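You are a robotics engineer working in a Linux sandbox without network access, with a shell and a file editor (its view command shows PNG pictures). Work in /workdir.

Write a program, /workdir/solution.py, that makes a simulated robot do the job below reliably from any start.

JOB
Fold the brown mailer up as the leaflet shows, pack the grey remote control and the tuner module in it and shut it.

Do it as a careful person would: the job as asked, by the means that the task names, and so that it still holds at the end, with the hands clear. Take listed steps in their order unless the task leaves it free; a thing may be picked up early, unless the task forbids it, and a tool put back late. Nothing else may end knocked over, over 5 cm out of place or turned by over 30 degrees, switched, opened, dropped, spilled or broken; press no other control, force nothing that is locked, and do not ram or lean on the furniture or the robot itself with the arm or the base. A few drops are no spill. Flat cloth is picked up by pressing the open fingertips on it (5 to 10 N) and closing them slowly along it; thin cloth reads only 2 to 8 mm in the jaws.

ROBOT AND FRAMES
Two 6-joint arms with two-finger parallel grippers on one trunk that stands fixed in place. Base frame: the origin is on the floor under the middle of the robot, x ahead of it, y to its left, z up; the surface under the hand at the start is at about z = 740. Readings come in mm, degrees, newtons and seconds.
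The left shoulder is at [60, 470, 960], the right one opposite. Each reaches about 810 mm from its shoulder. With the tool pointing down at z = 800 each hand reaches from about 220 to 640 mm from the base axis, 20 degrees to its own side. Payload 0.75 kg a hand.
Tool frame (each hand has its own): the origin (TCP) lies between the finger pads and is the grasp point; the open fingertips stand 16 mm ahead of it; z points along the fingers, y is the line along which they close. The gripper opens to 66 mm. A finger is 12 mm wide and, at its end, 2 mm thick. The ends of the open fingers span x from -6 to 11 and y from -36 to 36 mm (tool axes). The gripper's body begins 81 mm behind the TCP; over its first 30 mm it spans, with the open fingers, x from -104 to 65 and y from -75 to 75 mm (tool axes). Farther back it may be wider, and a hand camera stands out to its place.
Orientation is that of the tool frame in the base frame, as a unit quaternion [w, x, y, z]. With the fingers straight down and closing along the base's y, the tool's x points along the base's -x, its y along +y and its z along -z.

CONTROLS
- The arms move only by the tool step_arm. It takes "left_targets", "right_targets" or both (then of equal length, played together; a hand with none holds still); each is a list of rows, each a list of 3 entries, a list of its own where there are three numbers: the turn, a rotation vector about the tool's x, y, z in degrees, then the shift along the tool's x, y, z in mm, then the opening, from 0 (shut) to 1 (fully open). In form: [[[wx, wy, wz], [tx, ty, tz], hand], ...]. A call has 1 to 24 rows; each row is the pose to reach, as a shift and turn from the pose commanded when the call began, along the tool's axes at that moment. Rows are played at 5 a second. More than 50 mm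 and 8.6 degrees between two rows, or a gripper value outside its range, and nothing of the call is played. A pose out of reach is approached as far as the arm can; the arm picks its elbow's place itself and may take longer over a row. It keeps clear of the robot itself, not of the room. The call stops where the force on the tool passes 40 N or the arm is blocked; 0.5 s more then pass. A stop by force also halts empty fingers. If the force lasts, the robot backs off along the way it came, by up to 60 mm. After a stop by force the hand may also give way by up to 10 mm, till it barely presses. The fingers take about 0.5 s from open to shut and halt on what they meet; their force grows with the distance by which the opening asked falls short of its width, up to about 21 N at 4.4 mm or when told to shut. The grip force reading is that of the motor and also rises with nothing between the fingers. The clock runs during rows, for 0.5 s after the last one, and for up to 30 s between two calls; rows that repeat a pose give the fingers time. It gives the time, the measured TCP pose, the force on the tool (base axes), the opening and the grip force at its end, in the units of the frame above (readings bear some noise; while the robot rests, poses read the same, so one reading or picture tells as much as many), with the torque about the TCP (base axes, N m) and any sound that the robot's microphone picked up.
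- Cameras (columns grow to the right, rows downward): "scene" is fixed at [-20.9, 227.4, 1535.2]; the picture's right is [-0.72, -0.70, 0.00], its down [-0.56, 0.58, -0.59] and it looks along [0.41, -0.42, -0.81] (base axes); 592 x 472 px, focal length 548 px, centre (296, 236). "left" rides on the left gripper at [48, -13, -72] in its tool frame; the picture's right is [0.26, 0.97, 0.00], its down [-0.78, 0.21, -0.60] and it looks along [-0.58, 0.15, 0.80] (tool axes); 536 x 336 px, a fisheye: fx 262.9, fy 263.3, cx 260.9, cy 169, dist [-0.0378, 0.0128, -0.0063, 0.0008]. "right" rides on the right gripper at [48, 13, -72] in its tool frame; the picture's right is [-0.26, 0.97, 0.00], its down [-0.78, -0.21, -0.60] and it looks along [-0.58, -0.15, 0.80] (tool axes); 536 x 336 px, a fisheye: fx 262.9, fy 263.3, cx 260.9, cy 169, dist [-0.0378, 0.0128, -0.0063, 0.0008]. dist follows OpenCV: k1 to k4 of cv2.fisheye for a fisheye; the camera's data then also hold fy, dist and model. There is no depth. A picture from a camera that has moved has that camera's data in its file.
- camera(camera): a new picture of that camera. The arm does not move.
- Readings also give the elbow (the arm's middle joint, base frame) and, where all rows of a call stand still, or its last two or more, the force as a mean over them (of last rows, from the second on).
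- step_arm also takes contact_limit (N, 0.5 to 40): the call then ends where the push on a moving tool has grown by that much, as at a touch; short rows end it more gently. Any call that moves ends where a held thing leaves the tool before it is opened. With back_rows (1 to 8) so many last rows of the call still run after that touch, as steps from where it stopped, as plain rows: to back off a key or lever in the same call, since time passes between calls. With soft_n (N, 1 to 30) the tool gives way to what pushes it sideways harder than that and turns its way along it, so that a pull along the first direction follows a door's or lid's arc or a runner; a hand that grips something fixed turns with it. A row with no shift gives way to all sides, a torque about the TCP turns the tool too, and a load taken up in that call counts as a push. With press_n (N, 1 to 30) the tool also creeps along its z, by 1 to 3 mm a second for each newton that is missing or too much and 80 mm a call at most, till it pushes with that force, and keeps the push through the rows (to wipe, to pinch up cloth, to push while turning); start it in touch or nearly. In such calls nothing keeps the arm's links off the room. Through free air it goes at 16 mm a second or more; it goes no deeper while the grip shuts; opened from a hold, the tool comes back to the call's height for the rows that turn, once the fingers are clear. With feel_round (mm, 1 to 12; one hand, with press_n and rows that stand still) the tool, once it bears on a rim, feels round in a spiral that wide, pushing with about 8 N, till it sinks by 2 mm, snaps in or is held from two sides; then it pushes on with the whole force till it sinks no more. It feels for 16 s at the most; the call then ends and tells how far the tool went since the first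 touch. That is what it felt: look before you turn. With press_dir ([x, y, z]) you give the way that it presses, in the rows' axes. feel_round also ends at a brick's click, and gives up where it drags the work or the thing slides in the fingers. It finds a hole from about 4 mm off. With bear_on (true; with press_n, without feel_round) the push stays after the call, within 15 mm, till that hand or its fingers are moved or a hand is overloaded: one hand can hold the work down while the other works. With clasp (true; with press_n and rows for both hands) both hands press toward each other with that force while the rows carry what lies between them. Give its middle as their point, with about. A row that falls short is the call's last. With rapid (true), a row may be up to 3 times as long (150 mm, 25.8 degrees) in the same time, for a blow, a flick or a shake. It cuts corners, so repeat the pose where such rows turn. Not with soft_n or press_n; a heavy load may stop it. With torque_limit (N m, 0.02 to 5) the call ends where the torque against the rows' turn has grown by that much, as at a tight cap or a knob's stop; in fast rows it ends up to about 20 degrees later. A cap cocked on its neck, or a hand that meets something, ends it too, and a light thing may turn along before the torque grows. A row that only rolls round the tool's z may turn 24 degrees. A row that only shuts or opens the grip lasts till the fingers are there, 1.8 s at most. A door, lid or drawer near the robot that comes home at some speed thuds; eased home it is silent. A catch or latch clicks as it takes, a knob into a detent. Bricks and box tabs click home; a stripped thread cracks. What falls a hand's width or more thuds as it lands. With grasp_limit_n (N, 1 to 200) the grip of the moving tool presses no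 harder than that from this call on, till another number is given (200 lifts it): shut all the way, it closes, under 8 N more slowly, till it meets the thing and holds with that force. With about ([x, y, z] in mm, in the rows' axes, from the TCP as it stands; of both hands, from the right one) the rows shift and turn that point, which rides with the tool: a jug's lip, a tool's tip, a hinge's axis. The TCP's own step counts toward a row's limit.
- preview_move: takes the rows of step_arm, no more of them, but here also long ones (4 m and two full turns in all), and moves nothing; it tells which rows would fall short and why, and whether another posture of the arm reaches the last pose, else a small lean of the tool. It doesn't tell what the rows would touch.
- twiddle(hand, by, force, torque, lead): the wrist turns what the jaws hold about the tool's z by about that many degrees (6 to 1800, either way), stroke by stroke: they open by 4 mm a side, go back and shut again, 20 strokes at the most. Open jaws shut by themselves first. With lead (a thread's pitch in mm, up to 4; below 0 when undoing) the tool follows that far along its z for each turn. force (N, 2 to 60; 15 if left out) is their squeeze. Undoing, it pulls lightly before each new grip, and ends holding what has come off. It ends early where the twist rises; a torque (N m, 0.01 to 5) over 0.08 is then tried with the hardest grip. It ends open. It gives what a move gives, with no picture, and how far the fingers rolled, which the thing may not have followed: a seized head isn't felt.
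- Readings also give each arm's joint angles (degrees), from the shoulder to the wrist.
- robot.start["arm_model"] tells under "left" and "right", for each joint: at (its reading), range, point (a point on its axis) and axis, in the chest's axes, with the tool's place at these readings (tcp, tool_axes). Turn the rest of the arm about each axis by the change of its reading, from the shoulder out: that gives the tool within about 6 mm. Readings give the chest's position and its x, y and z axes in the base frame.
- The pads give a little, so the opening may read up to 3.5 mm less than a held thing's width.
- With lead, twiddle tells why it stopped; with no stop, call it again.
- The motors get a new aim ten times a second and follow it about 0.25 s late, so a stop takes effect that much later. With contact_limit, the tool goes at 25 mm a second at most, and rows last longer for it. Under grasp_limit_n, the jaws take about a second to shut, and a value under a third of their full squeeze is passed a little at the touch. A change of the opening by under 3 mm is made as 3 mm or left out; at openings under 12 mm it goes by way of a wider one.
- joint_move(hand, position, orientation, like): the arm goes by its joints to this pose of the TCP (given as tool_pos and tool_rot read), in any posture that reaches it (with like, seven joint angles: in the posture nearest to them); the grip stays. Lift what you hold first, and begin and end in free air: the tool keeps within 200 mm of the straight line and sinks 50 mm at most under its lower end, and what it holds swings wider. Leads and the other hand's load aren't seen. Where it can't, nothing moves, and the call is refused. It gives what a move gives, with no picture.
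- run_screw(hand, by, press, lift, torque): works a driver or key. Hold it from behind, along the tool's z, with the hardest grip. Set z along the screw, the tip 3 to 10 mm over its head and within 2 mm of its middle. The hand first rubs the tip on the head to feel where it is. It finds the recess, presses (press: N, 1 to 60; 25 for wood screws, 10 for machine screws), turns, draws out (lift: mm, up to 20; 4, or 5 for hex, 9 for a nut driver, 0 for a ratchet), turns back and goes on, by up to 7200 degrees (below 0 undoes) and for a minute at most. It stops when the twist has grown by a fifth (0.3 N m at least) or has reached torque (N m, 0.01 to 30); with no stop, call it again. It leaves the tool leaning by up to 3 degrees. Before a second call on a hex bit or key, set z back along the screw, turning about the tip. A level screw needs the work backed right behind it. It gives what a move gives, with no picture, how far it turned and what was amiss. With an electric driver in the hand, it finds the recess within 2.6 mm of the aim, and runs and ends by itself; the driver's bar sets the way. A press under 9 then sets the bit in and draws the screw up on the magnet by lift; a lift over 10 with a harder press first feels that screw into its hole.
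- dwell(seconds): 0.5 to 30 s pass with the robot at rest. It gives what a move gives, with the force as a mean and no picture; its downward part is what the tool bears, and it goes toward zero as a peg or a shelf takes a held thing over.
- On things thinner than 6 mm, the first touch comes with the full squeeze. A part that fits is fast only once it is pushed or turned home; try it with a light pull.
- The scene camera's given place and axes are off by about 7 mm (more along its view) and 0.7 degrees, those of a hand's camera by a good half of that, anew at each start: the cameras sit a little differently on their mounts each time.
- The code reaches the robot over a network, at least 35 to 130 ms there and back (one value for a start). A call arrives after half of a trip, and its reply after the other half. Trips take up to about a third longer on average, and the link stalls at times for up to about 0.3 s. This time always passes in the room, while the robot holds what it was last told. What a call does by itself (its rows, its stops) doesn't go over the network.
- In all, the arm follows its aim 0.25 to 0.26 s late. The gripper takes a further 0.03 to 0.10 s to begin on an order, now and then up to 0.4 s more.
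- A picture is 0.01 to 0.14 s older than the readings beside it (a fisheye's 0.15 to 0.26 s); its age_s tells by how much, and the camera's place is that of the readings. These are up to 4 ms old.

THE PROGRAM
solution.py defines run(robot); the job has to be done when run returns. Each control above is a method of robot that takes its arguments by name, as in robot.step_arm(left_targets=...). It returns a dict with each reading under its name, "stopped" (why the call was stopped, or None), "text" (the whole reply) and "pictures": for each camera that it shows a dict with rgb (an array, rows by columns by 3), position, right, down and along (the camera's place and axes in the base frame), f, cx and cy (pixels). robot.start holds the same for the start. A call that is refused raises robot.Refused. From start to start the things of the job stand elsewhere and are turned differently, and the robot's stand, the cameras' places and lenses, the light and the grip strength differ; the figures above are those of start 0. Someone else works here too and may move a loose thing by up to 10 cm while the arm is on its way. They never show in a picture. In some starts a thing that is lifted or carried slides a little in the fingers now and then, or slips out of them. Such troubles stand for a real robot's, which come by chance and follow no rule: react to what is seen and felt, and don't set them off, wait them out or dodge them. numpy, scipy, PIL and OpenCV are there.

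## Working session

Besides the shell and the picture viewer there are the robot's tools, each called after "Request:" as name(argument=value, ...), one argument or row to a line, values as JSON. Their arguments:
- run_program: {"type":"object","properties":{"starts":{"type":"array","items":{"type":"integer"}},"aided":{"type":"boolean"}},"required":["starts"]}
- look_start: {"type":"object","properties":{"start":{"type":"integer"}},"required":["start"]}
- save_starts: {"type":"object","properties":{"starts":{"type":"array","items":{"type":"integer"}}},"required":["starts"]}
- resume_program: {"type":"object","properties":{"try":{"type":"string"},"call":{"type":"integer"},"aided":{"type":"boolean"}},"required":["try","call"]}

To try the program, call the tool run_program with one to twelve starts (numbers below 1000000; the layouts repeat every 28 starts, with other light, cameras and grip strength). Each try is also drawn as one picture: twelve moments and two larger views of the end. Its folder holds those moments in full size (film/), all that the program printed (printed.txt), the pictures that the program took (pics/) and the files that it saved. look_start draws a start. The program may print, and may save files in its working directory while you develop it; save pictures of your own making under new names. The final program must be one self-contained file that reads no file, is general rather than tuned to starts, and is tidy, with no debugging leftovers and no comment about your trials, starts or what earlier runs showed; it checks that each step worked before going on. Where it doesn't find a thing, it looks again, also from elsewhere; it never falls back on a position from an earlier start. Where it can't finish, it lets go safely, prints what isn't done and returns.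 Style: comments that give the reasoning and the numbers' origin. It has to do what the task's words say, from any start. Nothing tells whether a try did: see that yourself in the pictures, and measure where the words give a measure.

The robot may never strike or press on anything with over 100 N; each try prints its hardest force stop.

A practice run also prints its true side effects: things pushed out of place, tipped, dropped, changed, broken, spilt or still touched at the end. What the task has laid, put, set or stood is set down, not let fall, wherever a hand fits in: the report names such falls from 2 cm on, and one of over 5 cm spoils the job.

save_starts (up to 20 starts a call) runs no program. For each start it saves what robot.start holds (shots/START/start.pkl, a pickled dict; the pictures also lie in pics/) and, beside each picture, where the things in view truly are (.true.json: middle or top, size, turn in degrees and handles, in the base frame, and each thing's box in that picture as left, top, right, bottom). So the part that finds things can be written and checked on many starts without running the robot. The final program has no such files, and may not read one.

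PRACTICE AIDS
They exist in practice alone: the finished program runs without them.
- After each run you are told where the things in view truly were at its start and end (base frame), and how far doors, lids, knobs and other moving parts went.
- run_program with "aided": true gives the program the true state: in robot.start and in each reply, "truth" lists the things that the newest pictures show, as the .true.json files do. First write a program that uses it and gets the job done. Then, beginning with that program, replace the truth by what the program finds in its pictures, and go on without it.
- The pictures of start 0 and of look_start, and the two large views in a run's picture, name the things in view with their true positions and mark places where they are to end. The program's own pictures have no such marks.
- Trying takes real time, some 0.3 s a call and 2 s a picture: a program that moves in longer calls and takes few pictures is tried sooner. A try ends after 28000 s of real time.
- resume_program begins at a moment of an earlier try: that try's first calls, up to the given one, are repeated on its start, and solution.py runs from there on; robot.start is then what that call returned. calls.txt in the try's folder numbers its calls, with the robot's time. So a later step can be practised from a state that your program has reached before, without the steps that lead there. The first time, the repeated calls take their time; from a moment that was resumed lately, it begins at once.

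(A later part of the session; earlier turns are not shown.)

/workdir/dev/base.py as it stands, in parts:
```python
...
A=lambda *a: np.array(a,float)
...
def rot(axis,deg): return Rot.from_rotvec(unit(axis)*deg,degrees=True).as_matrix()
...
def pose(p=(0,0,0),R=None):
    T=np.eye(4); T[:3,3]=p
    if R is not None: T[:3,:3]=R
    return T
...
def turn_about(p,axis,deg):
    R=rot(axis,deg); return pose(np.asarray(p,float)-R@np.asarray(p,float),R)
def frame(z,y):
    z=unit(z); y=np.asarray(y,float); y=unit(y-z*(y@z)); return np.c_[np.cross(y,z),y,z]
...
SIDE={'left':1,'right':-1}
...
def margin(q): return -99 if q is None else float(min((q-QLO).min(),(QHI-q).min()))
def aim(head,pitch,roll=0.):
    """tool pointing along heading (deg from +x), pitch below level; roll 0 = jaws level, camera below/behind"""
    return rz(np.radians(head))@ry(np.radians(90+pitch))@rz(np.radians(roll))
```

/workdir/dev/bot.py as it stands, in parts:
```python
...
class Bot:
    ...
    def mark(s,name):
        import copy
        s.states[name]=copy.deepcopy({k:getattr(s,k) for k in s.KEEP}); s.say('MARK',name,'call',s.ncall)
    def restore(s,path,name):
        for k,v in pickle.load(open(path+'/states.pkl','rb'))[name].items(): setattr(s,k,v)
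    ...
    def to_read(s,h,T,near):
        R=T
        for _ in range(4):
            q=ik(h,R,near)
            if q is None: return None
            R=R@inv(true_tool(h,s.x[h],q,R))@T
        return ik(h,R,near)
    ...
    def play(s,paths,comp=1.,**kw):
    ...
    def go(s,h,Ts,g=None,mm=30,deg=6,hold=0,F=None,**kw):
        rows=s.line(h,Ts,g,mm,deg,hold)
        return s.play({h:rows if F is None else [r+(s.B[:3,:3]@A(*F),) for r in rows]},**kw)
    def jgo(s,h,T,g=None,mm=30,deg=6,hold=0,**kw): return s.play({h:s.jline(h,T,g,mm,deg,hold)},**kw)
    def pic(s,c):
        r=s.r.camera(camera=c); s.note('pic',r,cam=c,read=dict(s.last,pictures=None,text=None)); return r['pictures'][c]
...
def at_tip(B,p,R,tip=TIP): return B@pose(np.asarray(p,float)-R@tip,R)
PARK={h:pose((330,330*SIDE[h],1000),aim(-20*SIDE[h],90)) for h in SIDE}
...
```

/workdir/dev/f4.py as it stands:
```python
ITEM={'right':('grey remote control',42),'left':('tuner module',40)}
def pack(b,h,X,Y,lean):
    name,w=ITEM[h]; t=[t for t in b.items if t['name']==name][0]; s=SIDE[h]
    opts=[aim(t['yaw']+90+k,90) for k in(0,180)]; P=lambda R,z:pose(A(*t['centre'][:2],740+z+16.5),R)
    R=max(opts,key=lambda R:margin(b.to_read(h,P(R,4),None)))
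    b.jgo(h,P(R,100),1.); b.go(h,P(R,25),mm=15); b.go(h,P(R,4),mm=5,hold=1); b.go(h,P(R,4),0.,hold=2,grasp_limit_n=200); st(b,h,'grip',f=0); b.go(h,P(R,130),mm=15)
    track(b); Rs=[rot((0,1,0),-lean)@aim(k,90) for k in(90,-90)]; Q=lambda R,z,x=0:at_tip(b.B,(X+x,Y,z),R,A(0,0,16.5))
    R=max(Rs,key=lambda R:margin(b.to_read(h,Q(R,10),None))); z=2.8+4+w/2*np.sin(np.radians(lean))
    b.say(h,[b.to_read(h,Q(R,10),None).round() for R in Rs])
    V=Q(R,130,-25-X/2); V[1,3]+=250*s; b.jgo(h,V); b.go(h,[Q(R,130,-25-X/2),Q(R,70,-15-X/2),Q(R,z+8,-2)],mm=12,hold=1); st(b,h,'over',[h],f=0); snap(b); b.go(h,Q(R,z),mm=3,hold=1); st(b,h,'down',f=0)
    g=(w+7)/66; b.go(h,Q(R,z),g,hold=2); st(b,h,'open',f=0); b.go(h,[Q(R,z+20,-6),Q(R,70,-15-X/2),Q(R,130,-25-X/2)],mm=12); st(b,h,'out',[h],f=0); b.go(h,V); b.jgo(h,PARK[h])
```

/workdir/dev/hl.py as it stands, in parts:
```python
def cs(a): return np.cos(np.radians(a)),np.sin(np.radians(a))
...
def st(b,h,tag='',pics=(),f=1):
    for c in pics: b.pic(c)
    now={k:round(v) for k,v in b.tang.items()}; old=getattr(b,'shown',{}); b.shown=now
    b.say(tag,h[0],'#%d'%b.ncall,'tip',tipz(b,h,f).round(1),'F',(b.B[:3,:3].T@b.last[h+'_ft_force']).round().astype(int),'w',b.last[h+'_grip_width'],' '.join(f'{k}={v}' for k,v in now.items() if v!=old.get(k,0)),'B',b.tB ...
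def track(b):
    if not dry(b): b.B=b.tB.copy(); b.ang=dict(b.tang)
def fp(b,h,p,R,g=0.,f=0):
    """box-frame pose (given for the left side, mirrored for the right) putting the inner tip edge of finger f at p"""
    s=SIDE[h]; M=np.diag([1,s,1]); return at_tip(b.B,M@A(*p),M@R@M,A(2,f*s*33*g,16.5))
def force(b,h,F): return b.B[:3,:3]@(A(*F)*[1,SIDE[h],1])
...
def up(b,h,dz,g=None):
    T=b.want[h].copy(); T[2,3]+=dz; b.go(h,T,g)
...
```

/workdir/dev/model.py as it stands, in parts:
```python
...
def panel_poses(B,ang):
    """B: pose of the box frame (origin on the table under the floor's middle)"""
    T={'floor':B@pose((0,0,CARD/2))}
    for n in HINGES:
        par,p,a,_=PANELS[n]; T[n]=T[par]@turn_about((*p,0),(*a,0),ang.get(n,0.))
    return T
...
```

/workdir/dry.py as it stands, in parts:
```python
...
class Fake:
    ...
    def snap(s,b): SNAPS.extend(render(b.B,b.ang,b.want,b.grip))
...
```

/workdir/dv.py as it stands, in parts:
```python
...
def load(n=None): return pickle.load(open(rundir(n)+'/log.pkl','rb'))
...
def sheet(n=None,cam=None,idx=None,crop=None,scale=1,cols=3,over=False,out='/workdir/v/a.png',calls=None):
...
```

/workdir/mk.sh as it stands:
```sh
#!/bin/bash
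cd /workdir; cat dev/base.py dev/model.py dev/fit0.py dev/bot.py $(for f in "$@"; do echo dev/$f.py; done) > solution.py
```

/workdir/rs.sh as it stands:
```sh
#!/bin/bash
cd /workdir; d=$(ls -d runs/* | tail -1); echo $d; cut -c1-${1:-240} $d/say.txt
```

View /workdir/v/a.png

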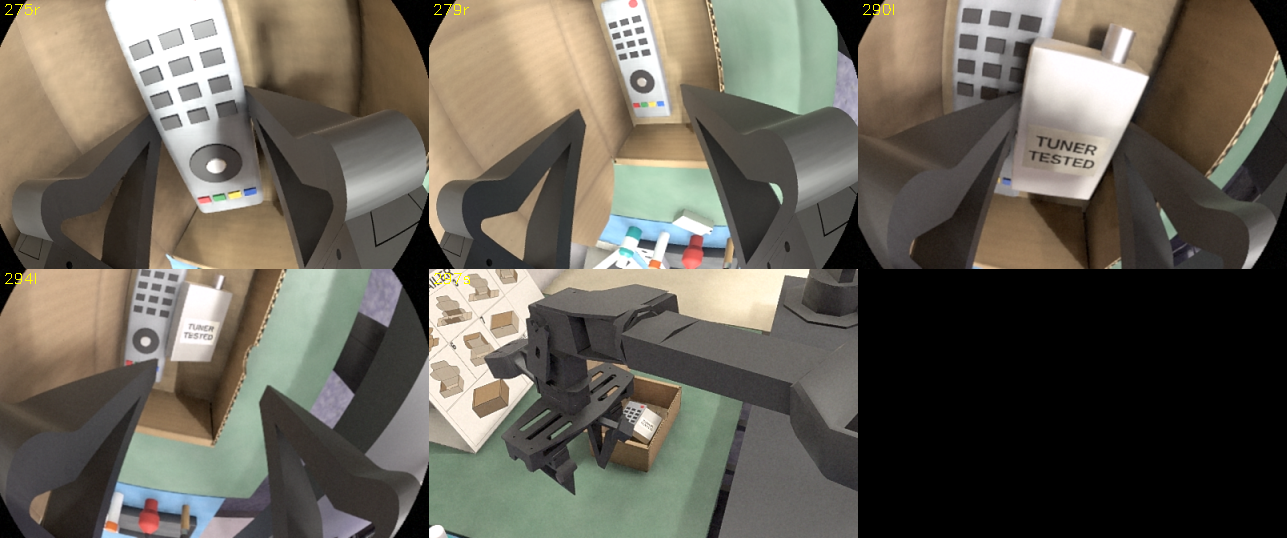

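```bash
cd /workdir; cat >> dev/f4.py <<'E'
def hold_front(b,o):
    track(b); R=aim(-90,80,0); P=lambda z,y=40:fp(b,o,(-57,y,z),R)
    b.jgo(o,P(130,200),.45); b.go(o,[P(130),P(38)],mm=15,hold=1); b.go(o,P(38),0.,hold=2,grasp_limit_n=200); b.play({o:[(P(38),0.,A(0,0,-F)) for F in(3,6,8)]}); st(b,o,'hold',f=0)
def free_front(b,o):
    b.play({o:[(b.want[o],0.,A(0,0,0))]*2+[(b.want[o],.4)]*3}); up(b,o,90); T=b.want[o].copy(); T[1,3]+=180*SIDE[o]; b.go(o,T); st(b,o,'free',f=0)
def lidframe(b,lid=None):
    a=dict(b.ang); a['lid']=a['lid'] if lid is None else lid
    return panel_poses(np.eye(4),a)['lid']
def crease_tuck(b,h,top=112):
    track(b); Lf=lidframe(b)
    def G(a,y=53):
        T=Lf@turn_about((227.2,0,0),(0,-1,0),a)@pose((227.2+35,y,0),frame((0,-1,0),(0,0,-1))); return fp(b,h,T[:3,3],T[:3,:3])
    b.jgo(h,G(0,170),.6); b.go(h,G(0),mm=15,hold=1); b.go(h,G(0),0.,hold=2,grasp_limit_n=200); st(b,h,'pinch',f=0)
    for aa in (range(5,41,5),range(45,81,5),range(84,top+1,4)):
        b.ang['tuck']=aa[-1]; b.play({h:[(G(a),0.) for a in aa]}); st(b,h,f'tuck {aa[-1]}',f=0)
    b.ang['tuck']=57; b.play({h:[(G(a),0.) for a in range(top-7,55,-7)]}); b.go(h,b.want[h],.4,hold=2); b.go(h,G(57,150),mm=15); st(b,h,'off',[h],f=0)
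def crease_wing(b,h,r=40,H=62):
    track(b); Lf=lidframe(b); R=frame((0,-1,0),(0,0,-1))@rot((0,1,0),15); f=-1
    def P(y,d,g=1.,F=(0,0)):
        T=Lf@pose((117.6+H,82.4+y,d),R); return fp(b,h,T[:3,3],T[:3,:3],g,f),g,force(b,h,Lf[:3,:3]@A(0,*F))
    b.jgo(h,P(95,-22)[0],1.); b.go(h,P(r,-22)[0],mm=15); st(b,h,'behind',[h],f=f); snap(b)
    def Q(a): c,s=cs(a); return P(r*c+2*s,r*s-2*c,1.,(-s,c))
    for aa in (range(-20,41,6),range(46,95,6),range(100,143,6)):
        b.ang['wing'+LR[h]]=aa[-1]; b.play({h:[Q(a) for a in aa]}); st(b,h,f'wing {aa[-1]}',f=f)
    b.play({h:[P(-32,1.4+33*g,g) for g in (.8,.6,.4,.2,.1,0,0,0)]},grasp_limit_n=10); st(b,h,'flat',[h],f=f)
    b.play({h:[P(-32,1.4+33*g,g) for g in (.3,.6,1)]+[P(y,d) for y,d in((-20,42),(0,45),(20,42),(40,40),(70,40))]},grasp_limit_n=200); b.ang['wing'+LR[h]]=87; st(b,h,'off',[h],f=f)
E
cat > dev/m.py <<'E'
def main(b):
    b.restore('/workdir/runs/063_start10','packed'); b.ang.update(b.tang); h,o='right','left'; track(b)
    hold_front(b,o); crease_tuck(b,h); b.mark('tuck'); crease_wing(b,h); b.mark('wingR'); free_front(b,o); h,o=o,h
    b.jgo(o,PARK[o]); hold_front(b,o); crease_wing(b,h); b.pic('scene'); b.mark('wings')
E
./mk.sh hl f1 f2 f3 f4 m; python3 dry.py 10 63 packed
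```

```text
302 ['crease_tuck:555', 'main:571'] 9 rbody/wingR:3@8 
303 ['crease_tuck:555', 'main:571'] 3 rbody/wingR:3@0 
['main:571', 'crease_tuck:557', 'play:224', 'step:218'] RuntimeError('right cannot reach [428. -77. 941.] [  28.11342749   35.27920239  104.59839354  112.74010188   72.45507367 -176.6567818 ] from [  27.93218892   35.29720067  104.01974529  112.4073623    72.33936988 -171.06143167]')
```

View /workdir/v/b.png

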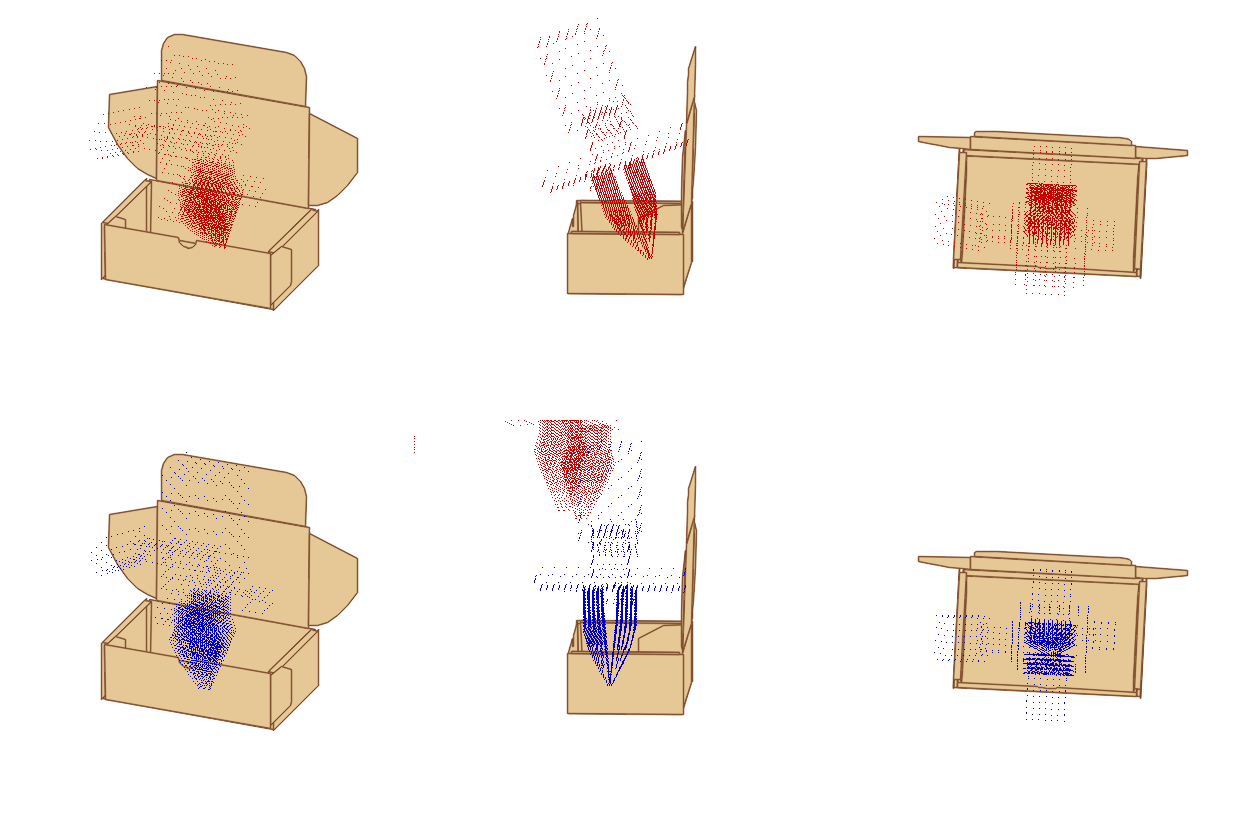

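```bash
cd /workdir; sed -i 's/pose((227.2+35,y,0),frame((0,-1,0),(0,0,-1)))/pose((227.2+35,y,0),frame((0,-1,0),(0,0,1)))/; s/R=frame((0,-1,0),(0,0,-1))@rot((0,1,0),15); f=-1/R=frame((0,-1,0),(0,0,-1))@rot((0,1,0),15); f=-1/' dev/f4.py; ./mk.sh hl f1 f2 f3 f4 m; python3 dry.py 10 63 packed
```

```text
306 ['crease_tuck:557', 'main:571'] 8 rroot/wingR:-1@7 
307 ['crease_tuck:558', 'main:571'] 8 rroot/wingR:0@0 
317 ['crease_wing:567', 'main:571'] 8 rroot/wingR:3@6 rroot/lid:3@6 
322 ['up:359', 'free_front:547'] 4 lbody/tuck:-1@2 
326 ['hold_front:545', 'main:572'] 19 rbody/tuck:-1@12 
335 ['crease_wing:567', 'main:572'] 8 lroot/wingL:3@6 lroot/lid:3@6 
dry ok 35 calls
```

```bash
cd /workdir; python3 - <<'E'
s=open('dev/f4.py').read()
s=s.replace("P=lambda z,y=40:fp(b,o,(-57,y,z),R)","P=lambda z,y=40,x=-57:fp(b,o,(x,y,z),R)").replace("b.jgo(o,P(130,200),.45); b.go(o,[P(130),P(38)]","b.jgo(o,P(100,220,-75),.45); b.go(o,[P(90,40,-75),P(72),P(38)]")
s=s.replace("up(b,o,90); T=b.want[o].copy(); T[1,3]+=180*SIDE[o]; b.go(o,T)","b.go(o,[fp(b,o,p,aim(-90,80,0)) for p in((-57,40,72),(-75,40,90),(-75,220,100))])")
open('dev/f4.py','w').write(s)
E
./mk.sh hl f1 f2 f3 f4 m; python3 dry.py 10 63 packed
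```

```text
306 ['crease_tuck:557', 'main:571'] 8 rroot/wingR:-1@7 
307 ['crease_tuck:558', 'main:571'] 8 rroot/wingR:0@0 
317 ['crease_wing:567', 'main:571'] 8 rroot/wingR:3@6 rroot/lid:3@6 
334 ['crease_wing:567', 'main:572'] 8 lroot/wingL:3@6 lroot/lid:3@6 
dry ok 34 calls
```

Request:
resume_program(
  try="063_start10",
  call=297,
  aided=true,
)

```text
start 10: the program crashed; ended at 580 s after 4 calls; force stops 1, the hardest at 40 N; side effects: screen brush tipped; screen brush was pushed out of place; mailer flap is still touched; mailer front is still touched; picture: runs/064_start10/film.png
truly, at the start (base frame, mm): brown mailer middle [372.0, -4.0, 741.0], turned -90.0 degrees; grey remote control middle [371.0, -353.0, 749.0], turned 87.0 degrees; brown mailer inside top [376.0, -3.0, 743.0], turned -90.0 degrees; tuner module middle [395.0, 300.0, 748.0], turned 51.0 degrees; brown mailer right front ear middle [287.0, -119.0, 741.0], turned to -0.0 degrees (shut 90.0, open 0.0); brown mailer right outer wall middle [372.0, -128.0, 741.0], turned to -0.0 degrees (shut 90.0, open 0.0); brown mailer right wall top middle [373.0, -161.0, 741.0], turned to 0.0 degrees (shut 90.0, open 0.0); brown mailer right inner wall middle [373.0, -195.0, 741.0], turned to 0.0 degrees (shut 90.0, open 0.0); brown mailer left front ear middle [285.0, 111.0, 741.0], turned to -0.0 degrees (shut 90.0, open 0.0); brown mailer front wall middle [285.0, -4.0, 741.0], turned to 0.0 degrees (shut 90.0, open 0.0); brown mailer left outer wall middle [371.0, 120.0, 741.0], turned to -0.0 degrees (shut 90.0, open 0.0); brown mailer right back ear middle [458.0, -118.0, 741.0], turned to 0.0 degrees (shut 90.0, open 0.0); brown mailer left wall top middle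 [370.0, 154.0, 741.0], turned to 0.0 degrees (shut 90.0, open 0.0); brown mailer left inner wall middle [370.0, 188.0, 741.0], turned to 0.0 degrees (shut 90.0, open 0.0); brown mailer back wall middle [459.0, -3.0, 741.0], turned to -0.0 degrees (shut 90.0, open 0.0); brown mailer left back ear middle [456.0, 112.0, 741.0], turned to 0.0 degrees (shut 90.0, open 0.0)
truly, at the end (base frame, mm): brown mailer middle [384.0, 155.0, 811.0], turned 120.0 degrees; grey remote control middle [362.0, 153.0, 783.0], turned 0.0 degrees; brown mailer inside top [382.0, 154.0, 807.0], turned 120.0 degrees; tuner module middle [401.0, 305.0, 748.0], turned 64.0 degrees; brown mailer left lid wing middle [322.0, 5.0, 775.0], turned to -0.1 degrees (shut 90.0, open 0.0); brown mailer left wall top middle [380.0, 46.0, 812.0], turned to 92.5 degrees (shut 90.0, open 0.0); brown mailer left inner wall middle [402.0, 65.0, 804.0], turned to 86.8 degrees (shut 90.0, open 0.0); brown mailer left outer wall middle [405.0, 59.0, 802.0], turned to 89.6 degrees (shut 90.0, open 0.0); brown mailer lid middle [272.0, 94.0, 794.0], turned to 1.4 degrees (shut 90.0, open 0.0); brown mailer back wall middle [340.0, 139.0, 767.0], turned to 89.9 degrees (shut 90.0, open 0.0); brown mailer tuck flap middle [208.0, 52.0, 822.0], turned to 1.4 degrees (shut 90.0, open 0.0); brown mailer front wall middle [380.0, 139.0, 872.0], turned to 91.3 degrees (shut 90.0, open 0.0); brown mailer right wall top middle [291.0, 200.0, 846.0], turned to 83.5 degrees (shut 90.0, open 0.0); brown mailer right inner wall middle [317.0, 212.0, 837.0], turned to 95.8 degrees (shut 90.0, open 0.0); brown mailer right lid wing middle [221.0, 183.0, 815.0], turned to 1.3 degrees (shut 90.0, open 0.0); brown mailer right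 back ear middle [306.0, 217.0, 807.0], turned to 89.5 degrees (shut 90.0, open 0.0)
truly, parts that move: brown mailer right front ear turns from 90 (shut) to 0 (open) degrees: -0 at the start, -0 to 89.5 on the way, 89.5 at the end; brown mailer right outer wall turns from 90 (shut) to 0 (open) degrees: -0 at the start, -0 to 89.6 on the way, 89.5 at the end; brown mailer right wall top turns from 90 (shut) to 0 (open) degrees: 0 at the start, 0 to 83.9 on the way, 83.5 at the end; brown mailer right inner wall turns from 90 (shut) to 0 (open) degrees: 0 at the start, 0 to 95.8 on the way, 95.8 at the end; brown mailer left front ear turns from 90 (shut) to 0 (open) degrees: -0 at the start, -0 to 89.5 on the way, 89.5 at the end; brown mailer front wall turns from 90 (shut) to 0 (open) degrees: 0 at the start, 0 to 91.3 on the way, 91.3 at the end; brown mailer left outer wall turns from 90 (shut) to 0 (open) degrees: -0 at the start, -0 to 89.6 on the way, 89.6 at the end; brown mailer right back ear turns from 90 (shut) to 0 (open) degrees: 0 at the start, 0 to 89.5 on the way, 89.5 at the end
Traceback (most recent call last):
  File "solution.py", line 337, in run
    try: main(b)
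         ~~~~^^^
  File "solution.py", line 571, in main
    hold_front(b,o); crease_tuck(b,h); b.mark('tuck'); crease_wing(b,h); b.mark('wingR'); free_front(b,o); h,o=o,h
                     ~~~~~~~~~~~^^^^^
  File "solution.py", line 555, in crease_tuck
    b.jgo(h,G(0,170),.6); b.go(h,G(0),mm=15,hold=1); b.go(h,G(0),0.,hold=2,grasp_limit_n=200); st(b,h,'pinch',f=0)
    ~~~~~^^^^^^^^^^^^^^^
  File "solution.py", line 274, in jgo
    def jgo(s,h,T,g=None,mm=30,deg=6,hold=0,**kw): return s.play({h:s.jline(h,T,g,mm,deg,hold)},**kw)
                                                                    ~~~~~~~^^^^^^^^^^^^^^^^^^^
  File "solution.py", line 265, in jline
    if margin(q1)<1: raise RuntimeError(f'{h} cannot reach {T[:3,3].round()} {q1}')
                     ^^^^^^^^^^^^^^^^^^^^^^^^^^^^^^^^^^^^^^^^^^^^^^^^^^^^^^^^^^^^^^
RuntimeError: right cannot reach [245. 290. 945.] None
```

```bash
cd /workdir; ./rs.sh 150; python3 -c "
from dv import *
sheet(None,cols=3,scale=.8)"
```

```text
runs/064_start10
SOUND heard thud
TEXT ['heard: thud']
hold l #301 tip [-59.1  24.   39.8] F [-3  1 16] w 0.0 fearL=90 outerL=90 topL=92 innerL=87 fearR=90 outerR=90 topR=84 innerR=96 front=91 back=90 lid=Traceback (most recent call last):
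  File "<string>", line 3, in <module>
    sheet(None,cols=3,scale=.8)
    ~~~~~^^^^^^^^^^^^^^^^^^^^^^
  File "/workdir/dv.py", line 18, in sheet
    mosaic(ims,out,cols,1)
    ~~~~~~^^^^^^^^^^^^^^^^
  File "/workdir/tools.py", line 5, in mosaic
    h=max(i.shape[0] for i in ims); w=max(i.shape[1] for i in ims)
ValueError: max() iterable argument is empty
```

View /workdir/v/a.png

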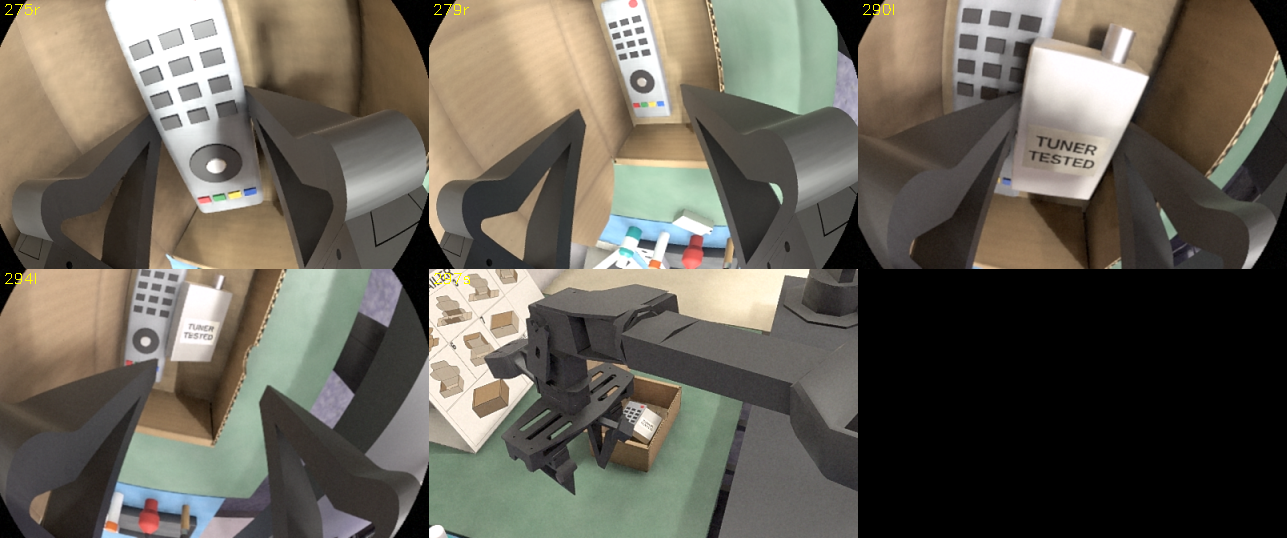

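View /workdir/runs/064_start10/film.png

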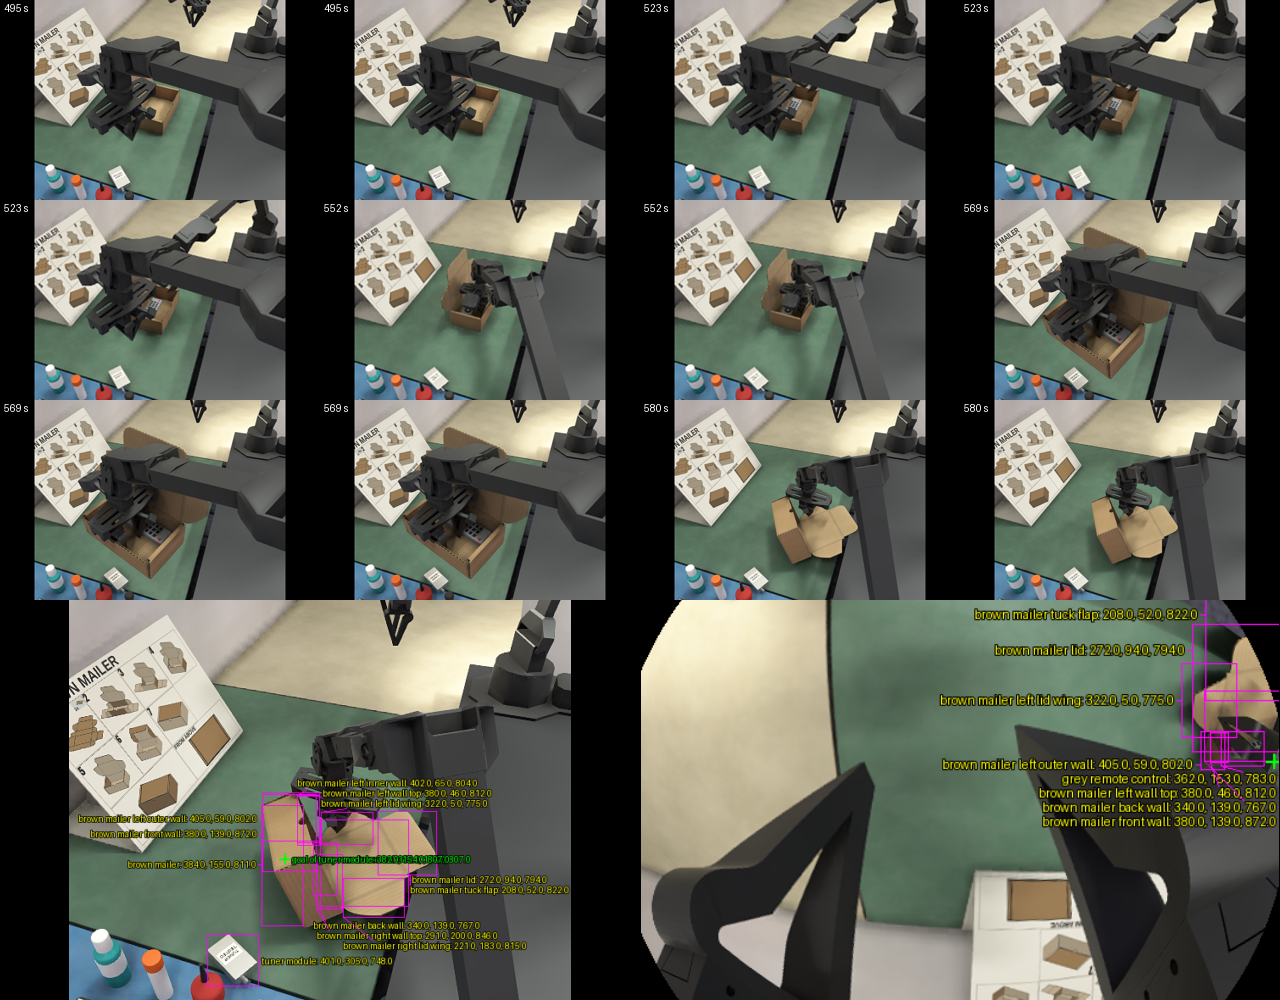

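```bash
cd /workdir; tail -8 runs/064_start10/calls.txt; python3 - <<'E'
from dv import *
for e in load(64):
    B=e['tB']; print(e['ncall'],B[:2,3].round(1),[e['tool'][h][:3,3].round() for h in SIDE],e['r'].get('left_joint angles'),e['r']['stopped'])
for e in load(63)[-5:]:
    B=e['tB']; print(e['ncall'],B[:2,3].round(1),[e['tool'][h][:3,3].round() for h in SIDE],e['r'].get('left_joint angles'),e['r']['stopped'])
E
```

```text
294 562.4 s camera
295 564.9 s step_arm
296 569.1 s step_arm
297 569.3 s camera
298 572.6 s step_arm
299 577.0 s step_arm
300 578.5 s step_arm
301 579.7 s step_arm
298 [333. 307.] [array([319., 216., 847.]), array([ 330., -331., 1001.])] [41.5, 10.0, 0.0, 122.5, 10.5, 37.5, -61.8] None
299 [385. 156.] [array([331.,  30., 798.]), array([ 330., -331., 1001.])] [57.8, 37.7, 0.0, 87.3, 5.5, 41.3, -43.2] None
300 [385. 156.] [array([330.,  29., 798.]), array([ 330., -331., 1001.])] [57.9, 37.7, 0.0, 87.3, 6.0, 41.3, -43.4] None
301 [384. 155.] [array([326.,  29., 796.]), array([ 330., -331., 1001.])] [58.5, 37.8, 0.0, 87.3, 5.2, 41.5, -43.5] None
293 [384.   0.] [array([355.,  -2., 879.]), array([ 330., -331., 1004.])] [60.1, 47.8, 0.0, 50.8, -3.5, 79.1, 147.1] None
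294 [384.   0.] [array([355.,  -2., 879.]), array([ 330., -331., 1004.])] None None
295 [384.   0.] [array([357., 246., 885.]), array([ 330., -331., 1004.])] [39.2, 10.5, 0.0, 111.8, -3.0, 54.1, 126.3] None
296 [384.   0.] [array([329., 332., 997.]), array([ 330., -331., 1004.])] [29.3, -10.2, 0.0, 113.5, -2.4, 73.0, 8.3] None
297 [384.   0.] [array([329., 332., 997.]), array([ 330., -331., 1004.])] None None
```

```bash
cd /workdir; cat > dev/m.py <<'E'
def main(b):
    b.restore('/workdir/runs/062_start10','free'); b.ang.update(b.tang); h,o='right','left'; track(b)
    b.items=[dict(name='grey remote control',centre=[371,-353],yaw=87),dict(name='tuner module',centre=[395,300],yaw=51)]
    pack(b,'right',29,0,28); b.mark('remote'); pack(b,'left',-20,0,0); b.mark('packed')
    hold_front(b,o); crease_tuck(b,h); b.mark('tuck'); crease_wing(b,h); b.mark('wingR'); free_front(b,o); h,o=o,h
    b.jgo(o,PARK[o]); hold_front(b,o); crease_wing(b,h); b.pic('scene'); b.mark('wings')
E
./mk.sh hl f1 f2 f3 f4 m; python3 dry.py 10 62 free
```

```text
276 ['pack:542', 'main:572'] 3 rroot/front:3@0 
287 ['pack:541', 'main:572'] 33 lbody/lid:4@32 
290 ['pack:541', 'main:572'] 4 lbody/lid:2@2 margin 11
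291 ['pack:542', 'main:572'] 3 lroot/front:-1@0 lbody/lid:2@0 margin 11
292 ['pack:542', 'main:572'] 12 lroot/front:0@0 
305 ['crease_tuck:557', 'main:573'] 8 rroot/wingR:-1@7 
306 ['crease_tuck:558', 'main:573'] 8 rroot/wingR:0@0 
316 ['crease_wing:567', 'main:573'] 8 rroot/wingR:3@6 rroot/lid:3@6 
333 ['crease_wing:567', 'main:574'] 8 lroot/wingL:3@6 lroot/lid:3@6 
dry ok 60 calls
```

Request:
resume_program(
  try="062_start10",
  call=266,
  aided=true,
)

```text
start 10: the program crashed; ended at 564 s after 31 calls; force stops 0; side effects: screen brush tipped; screen brush was pushed out of place; mailer left side is still touched; mailer tuner is still touched; picture: runs/065_start10/film.png
truly, at the start (base frame, mm): brown mailer middle [372.0, -4.0, 741.0], turned -90.0 degrees; grey remote control middle [371.0, -353.0, 749.0], turned 87.0 degrees; brown mailer inside top [376.0, -3.0, 743.0], turned -90.0 degrees; tuner module middle [395.0, 300.0, 748.0], turned 51.0 degrees; brown mailer right front ear middle [287.0, -119.0, 741.0], turned to -0.0 degrees (shut 90.0, open 0.0); brown mailer right outer wall middle [372.0, -128.0, 741.0], turned to -0.0 degrees (shut 90.0, open 0.0); brown mailer right wall top middle [373.0, -161.0, 741.0], turned to 0.0 degrees (shut 90.0, open 0.0); brown mailer right inner wall middle [373.0, -195.0, 741.0], turned to 0.0 degrees (shut 90.0, open 0.0); brown mailer left front ear middle [285.0, 111.0, 741.0], turned to -0.0 degrees (shut 90.0, open 0.0); brown mailer front wall middle [285.0, -4.0, 741.0], turned to 0.0 degrees (shut 90.0, open 0.0); brown mailer left outer wall middle [371.0, 120.0, 741.0], turned to -0.0 degrees (shut 90.0, open 0.0); brown mailer right back ear middle [458.0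, -118.0, 741.0], turned to 0.0 degrees (shut 90.0, open 0.0); brown mailer left wall top middle [370.0, 154.0, 741.0], turned to 0.0 degrees (shut 90.0, open 0.0); brown mailer left inner wall middle [370.0, 188.0, 741.0], turned to 0.0 degrees (shut 90.0, open 0.0); brown mailer back wall middle [459.0, -3.0, 741.0], turned to -0.0 degrees (shut 90.0, open 0.0); brown mailer left back ear middle [456.0, 112.0, 741.0], turned to 0.0 degrees (shut 90.0, open 0.0)
truly, at the end (base frame, mm): brown mailer middle [291.0, 422.0, 770.0], turned -21.0 degrees; grey remote control middle [285.0, 460.0, 779.0], turned -110.0 degrees; tuner module middle [117.0, 339.0, 847.0], turned 71.0 degrees; brown mailer left inner wall middle [207.0, 452.0, 789.0], turned to 87.1 degrees (shut 90.0, open 0.0); brown mailer front wall middle [267.0, 368.0, 797.0], turned to 89.3 degrees (shut 90.0, open 0.0); lens brush middle [303.0, 384.0, 750.0], turned -109.0 degrees; brown mailer lid middle [295.0, 476.0, 887.0], turned to -0.2 degrees (shut 90.0, open 0.0); brown mailer tuck flap middle [284.0, 478.0, 968.0], turned to -1.3 degrees (shut 90.0, open 0.0); brown mailer back wall middle [307.0, 475.0, 803.0], turned to 89.2 degrees (shut 90.0, open 0.0); brown mailer right front ear middle [359.0, 360.0, 809.0], turned to 89.5 degrees (shut 90.0, open 0.0); brown mailer right wall top middle [366.0, 390.0, 842.0], turned to 83.1 degrees (shut 90.0, open 0.0); brown mailer right inner wall middle [367.0, 391.0, 813.0], turned to 96.1 degrees (shut 90.0, open 0.0); brown mailer right outer wall middle [373.0, 388.0, 812.0], turned to 89.6 degrees (shut 90.0, open 0.0); brown mailer right lid wing middle [392.0, 439.0, 902.0], turned to 0.0 degrees (shut 90.0, open 0.0); air blower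 middle [403.0, 377.0, 796.0], turned -91.0 degrees; swab tube middle [475.0, 377.0, 785.0], turned -90.0 degrees
truly, parts that move: brown mailer right front ear turns from 90 (shut) to 0 (open) degrees: -0 at the start, -0 to 89.5 on the way, 89.5 at the end; brown mailer right outer wall turns from 90 (shut) to 0 (open) degrees: -0 at the start, -0 to 89.6 on the way, 89.6 at the end; brown mailer right wall top turns from 90 (shut) to 0 (open) degrees: 0 at the start, 0 to 83.9 on the way, 83.1 at the end; brown mailer right inner wall turns from 90 (shut) to 0 (open) degrees: 0 at the start, 0 to 96.1 on the way, 96.1 at the end; brown mailer left front ear turns from 90 (shut) to 0 (open) degrees: -0 at the start, -0 to -0 on the way, -0 at the end; brown mailer front wall turns from 90 (shut) to 0 (open) degrees: 0 at the start, 0 to 89.4 on the way, 89.3 at the end; brown mailer left outer wall turns from 90 (shut) to 0 (open) degrees: -0 at the start, -0 to 89.6 on the way, 89.5 at the end; brown mailer right back ear turns from 90 (shut) to 0 (open) degrees: 0 at the start, 0 to 89.5 on the way, 89.5 at the end
Traceback (most recent call last):
  File "solution.py", line 337, in run
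    try: main(b)
         ~~~~^^^
  File "solution.py", line 573, in main
    hold_front(b,o); crease_tuck(b,h); b.mark('tuck'); crease_wing(b,h); b.mark('wingR'); free_front(b,o); h,o=o,h
    ~~~~~~~~~~^^^^^
  File "solution.py", line 545, in hold_front
    b.jgo(o,P(100,220,-75),.45); b.go(o,[P(90,40,-75),P(72),P(38)],mm=15,hold=1); b.go(o,P(38),0.,hold=2,grasp_limit_n=200); b.play({o:[(P(38),0.,A(0,0,-F)) for F in(3,6,8)]}); st(b,o,'hold',f=0)
    ~~~~~^^^^^^^^^^^^^^^^^^^^^^
  File "solution.py", line 274, in jgo
    def jgo(s,h,T,g=None,mm=30,deg=6,hold=0,**kw): return s.play({h:s.jline(h,T,g,mm,deg,hold)},**kw)
                                                          ~~~~~~^^^^^^^^^^^^^^^^^^^^^^^^^^^^^^^^^^^^^
  File "solution.py", line 247, in play
    if 'out of reach' in k: raise RuntimeError(k[:5]+r[k])
                            ^^^^^^^^^^^^^^^^^^^^^^^^^^^^^^
RuntimeError: left row 10 (row 10: the arm would meet the robot's body; short by 12.0 mm and 1.0 degrees)
```

```bash
cd /workdir; ./rs.sh 150; python3 -c "
from dv import *
sheet(None,cols=4,scale=.6)"
```

```text
runs/065_start10
grip r #270 tip [ -0.9 346.5   2.7] F [0 1 4] w 41.2 fearL=90 outerL=90 topL=94 innerL=86 fearR=90 outerR=90 topR=84 innerR=95 front=89 back=89 lid=-1
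right [array([ 61.,  54.,  66., -34.,  54.,  -3.]), array([ 61.,  54.,  66., -34.,  54., 177.])]
over r #275 tip [26.4  3.7 21.3] F [-4 -9  3] w 41.2  B [387.  -6.] -3
down r #276 tip [28.6  1.4 17.2] F [ -6 -10   5] w 41.2  B [387.  -6.] -3
open r #277 tip [29.1  1.2 16.9] F [-3 -3  3] w 49.3  B [387.  -6.] -3
out r #279 tip [-12.9   4.1 122. ] F [ 0  1 -5] w 49.3  B [387.  -7.] -3
MARK remote call 281
grip l #285 tip [-10.8 307.    2.6] F [ 2 -2  8] w 39.2  B [387.  -7.] -3
left [array([ 59.,  58.,  54.,  -4.,  65., 145.]), array([ 59.,  58.,  54.,  -4.,  65., -35.])]
over l #290 tip [-19.1   3.1  16.1] F [-3  3  6] w 39.2 topL=93 innerR=96 front=88 back=88 lid=-4 B [386.  -6.] -3
down l #291 tip [-16.7   1.5   9.3] F [-7 10  6] w 38.9 topR=83 lid=-5 B [387.  -7.] -3
open l #292 tip [-16.7   0.8   9.5] F [ 1 -1 10] w 43.1 innerL=87 front=84 lid=-2 B [388.  -8.] -3
out l #294 tip [-36.4   5.3 118.4] F [ 1 -2 -5] w 44.8 front=85 lid=-3 B [370.  -3.] -3
MARK packed call 296
```

View /workdir/v/a.png

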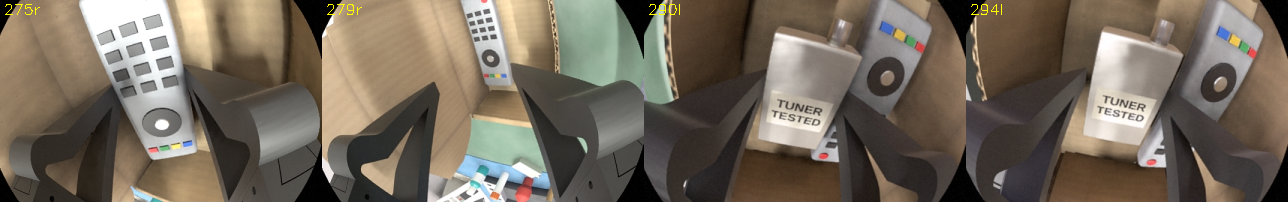

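```bash
cd /workdir; python3 - <<'E'
s=open('dev/f4.py').read()
a=s.index("def pack"); e=s.index("def hold_front")
s=s[:a]+'''def pack(b,h,X,Y,lean,extra=0,slide=None):
    name,w=ITEM[h]; t=[t for t in b.items if t['name']==name][0]; s=SIDE[h]
    opts=[aim(t['yaw']+90+k,90) for k in(0,180)]; P=lambda R,z:pose(A(*t['centre'][:2],740+z+16.5),R)
    R=max(opts,key=lambda R:margin(b.to_read(h,P(R,4),None)))
    b.jgo(h,P(R,100),1.); b.go(h,P(R,25),mm=15); b.go(h,P(R,6),mm=5,hold=1); b.go(h,P(R,6),0.,hold=2,grasp_limit_n=200); st(b,h,'grip',f=0); b.go(h,P(R,130),mm=15)
    track(b); k=max((90,-90),key=lambda k:margin(b.to_read(h,at_tip(b.B,(X,Y,10),rot((0,1,0),-lean)@aim(k,90)),None)))
    Q=lambda z,x=0,l=lean:at_tip(b.B,(X+x,Y,z),rot((0,1,0),-l)@aim(k,90),A(0,0,16.5)); z=2.8+5+w/2*np.sin(np.radians(lean))+extra; t=-np.tan(np.radians(lean))*.5
    V=Q(130,130*t); V[1,3]+=250*s; b.jgo(h,V); b.go(h,[Q(130,130*t),Q(z+8,8*t)],mm=15,hold=1); st(b,h,'over',f=0); b.go(h,Q(z),mm=3,hold=1); st(b,h,'down',f=0)
    g=(w+8)/66; b.go(h,Q(z),g,hold=2); st(b,h,'open',f=0); b.go(h,Q(z+25,25*t),mm=8); st(b,h,'off',[h],f=0)
    if slide is not None:
        b.go(h,Q(z+25,25*t),0.,hold=2); b.go(h,Q(19,6),mm=4,hold=1); b.play({h:[(Q(19,6),0.,A(0,0,-2))]*2}); st(b,h,'on',f=0); d=slide-X
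        b.play({h:[(Q(19,6+d*u,lean*(1-u*.8)),0.,A(-1.5,0,-2)) for u in np.linspace(0,1,12)]}); st(b,h,'slid',f=0); b.go(h,Q(60,6+d,lean*.2),1*0.,mm=10); st(b,h,'off',[h],f=0)
    b.go(h,Q(130,130*t),mm=15); st(b,h,'out',[h],f=0); b.go(h,V); b.jgo(h,PARK[h])
'''+s[e:]
open('dev/f4.py','w').write(s)
E
cat > dev/m.py <<'E'
def main(b):
    b.restore('/workdir/runs/062_start10','free'); b.ang.update(b.tang); h,o='right','left'; track(b)
    b.items=[dict(name='grey remote control',centre=[371,-353],yaw=87),dict(name='tuner module',centre=[395,300],yaw=51)]
    pack(b,'left',16,0,22,0,-24); b.mark('tuner'); pack(b,'right',28,0,27,3); b.mark('packed')
E
./mk.sh hl f1 f2 f3 f4 m; python3 dry.py 10 62 free
```

```text
275 ['pack:541', 'main:575'] 3 lroot/front:-1@0 
276 ['pack:541', 'main:575'] 4 lroot/front:1@0 
279 ['pack:543', 'main:575'] 7 lbody/lid:3@6 
280 ['pack:543', 'main:575'] 2 lbody/lid:3@0 
281 ['pack:544', 'main:575'] 12 lbody/lid:3@0 
297 ['pack:541', 'main:575'] 3 rroot/front:5@0 
dry ok 33 calls
```

Request:
resume_program(
  try="062_start10",
  call=266,
  aided=true,
)

```text
start 10: the program ran to its end; ended at 568 s after 38 calls; force stops 0; side effects: none; picture: runs/066_start10/film.png
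truly, at the start (base frame, mm): brown mailer middle [372.0, -4.0, 741.0], turned -90.0 degrees; grey remote control middle [371.0, -353.0, 749.0], turned 87.0 degrees; brown mailer inside top [376.0, -3.0, 743.0], turned -90.0 degrees; tuner module middle [395.0, 300.0, 748.0], turned 51.0 degrees; brown mailer right front ear middle [287.0, -119.0, 741.0], turned to -0.0 degrees (shut 90.0, open 0.0); brown mailer right outer wall middle [372.0, -128.0, 741.0], turned to -0.0 degrees (shut 90.0, open 0.0); brown mailer right wall top middle [373.0, -161.0, 741.0], turned to 0.0 degrees (shut 90.0, open 0.0); brown mailer right inner wall middle [373.0, -195.0, 741.0], turned to 0.0 degrees (shut 90.0, open 0.0); brown mailer left front ear middle [285.0, 111.0, 741.0], turned to -0.0 degrees (shut 90.0, open 0.0); brown mailer front wall middle [285.0, -4.0, 741.0], turned to 0.0 degrees (shut 90.0, open 0.0); brown mailer left outer wall middle [371.0, 120.0, 741.0], turned to -0.0 degrees (shut 90.0, open 0.0); brown mailer right back ear middle [458.0, -118.0, 741.0], turned to 0.0 degrees (shut 90.0, open 0.0); brown mailer left wall top middle [370.0, 154.0, 741.0], turned to 0.0 degrees (shut 90.0, open 0.0); brown mailer left inner wall middle [370.0, 188.0, 741.0], turned to 0.0 degrees (shut 90.0, open 0.0); brown mailer back wall middle [459.0, -3.0, 741.0], turned to -0.0 degrees (shut 90.0, open 0.0); brown mailer left back ear middle [456.0, 112.0, 741.0], turned to 0.0 degrees (shut 90.0, open 0.0)
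truly, at the end (base frame, mm): brown mailer middle [391.0, -7.0, 741.0], turned -93.0 degrees; grey remote control middle [424.0, -9.0, 752.0], turned 177.0 degrees; brown mailer inside top [395.0, -7.0, 743.0], turned -93.0 degrees; tuner module middle [360.0, -8.0, 751.0], turned -1.0 degrees; lens brush middle [325.0, 377.0, 789.0], turned -90.0 degrees; air blower middle [400.0, 377.0, 796.0], turned -90.0 degrees; swab tube middle [475.0, 377.0, 785.0], turned -90.0 degrees; brown mailer right lid wing middle [445.0, -115.0, 858.0], turned to 0.0 degrees (shut 90.0, open 0.0); brown mailer left lid wing middle [456.0, 94.0, 858.0], turned to 0.0 degrees (shut 90.0, open 0.0); screen cleaner middle [550.0, 377.0, 792.0], turned -90.0 degrees; brown mailer right wall top middle [386.0, -97.0, 803.0], turned to 83.8 degrees (shut 90.0, open 0.0); brown mailer left wall top middle [396.0, 83.0, 802.0], turned to 93.6 degrees (shut 90.0, open 0.0); brown mailer right outer wall middle [386.0, -100.0, 772.0], turned to 89.6 degrees (shut 90.0, open 0.0); brown mailer right front ear middle [354.0, -95.0, 771.0], turned to 89.5 degrees (shut 90.0, open 0.0); brown mailer right inner wall middle [386.0, -93.0, 773.0], turned to 95.5 degrees (shut 90.0, open 0.0); brown mailer left front ear middle [364.0, 85.0, 771.0], turned to 89.5 degrees (shut 90.0, open 0.0)
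truly, parts that move: brown mailer right front ear turns from 90 (shut) to 0 (open) degrees: -0 at the start, -0 to 89.5 on the way, 89.5 at the end; brown mailer right outer wall turns from 90 (shut) to 0 (open) degrees: -0 at the start, -0 to 89.6 on the way, 89.6 at the end; brown mailer right wall top turns from 90 (shut) to 0 (open) degrees: 0 at the start, 0 to 83.9 on the way, 83.8 at the end; brown mailer right inner wall turns from 90 (shut) to 0 (open) degrees: 0 at the start, 0 to 95.5 on the way, 95.5 at the end; brown mailer left front ear turns from 90 (shut) to 0 (open) degrees: -0 at the start, -0 to 89.5 on the way, 89.5 at the end; brown mailer front wall turns from 90 (shut) to 0 (open) degrees: 0 at the start, 0 to 89.5 on the way, 89.5 at the end; brown mailer left outer wall turns from 90 (shut) to 0 (open) degrees: -0 at the start, -0 to 89.6 on the way, 89.6 at the end; brown mailer right back ear turns from 90 (shut) to 0 (open) degrees: 0 at the start, 0 to 89.5 on the way, 89.5 at the end
```

```bash
cd /workdir; ./rs.sh 150; python3 -c "
from dv import *
sheet(None,cols=3,scale=.7)"
```

```text
runs/066_start10
grip l #270 tip [-10.6 307.1   5.1] F [-3  2  3] w 39.2 fearL=90 outerL=90 topL=94 innerL=86 fearR=90 outerR=90 topR=84 innerR=95 front=89 back=89 lid
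over l #274 tip [13.   3.5 19.9] F [-5  8  3] w 39.2  B [387.  -6.] -3
down l #275 tip [16.1  1.8 17.6] F [-5  7  7] w 39.2  B [387.  -6.] -3
open l #276 tip [16.6  3.  14. ] F [-5  8  3] w 48.2  B [387.  -6.] -3
off l #278 tip [ 8.6  5.6 31.5] F [  6 -11  -5] w 48.2  B [386.  -6.] -3
on l #281 tip [21.3 -0.1 21.3] F [-4  5  8] w 0.0 lid=-2 B [389.  -8.] -3
slid l #282 tip [-22.9  -1.7  20.8] F [-1  6  6] w 0.0  B [389.  -8.] -3
off l #284 tip [-20.8   5.1  51.8] F [ 1 -2 -5] w 0.0  B [389.  -8.] -3
out l #286 tip [-13.    2.3 122. ] F [  7 -11  -2] w 0.0  B [389.  -8.] -3
MARK tuner call 288
grip r #292 tip [ -0.5 346.3   4.8] F [0 0 6] w 41.2  B [389.  -8.] -3
over r #296 tip [30.2  2.8 29.2] F [-2 -8  4] w 41.2  B [389.  -8.] -3
down r #297 tip [31.6  2.3 24.1] F [ -6 -10   8] w 41.2  B [389.  -8.] -3
open r #298 tip [32.6  0.3 25.5] F [-1  0 11] w 48.2 innerR=96 front=90 back=88 lid=-1 B [391.  -7.] -3
off r #300 tip [19.7  3.2 36.8] F [ 6 11 -5] w 50.4 back=89 B [391.  -7.] -3
out r #302 tip [ -6.4   3.  121.4] F [ 1 -1 -5] w 50.4  B [391.  -7.] -3
MARK packed call 304
```

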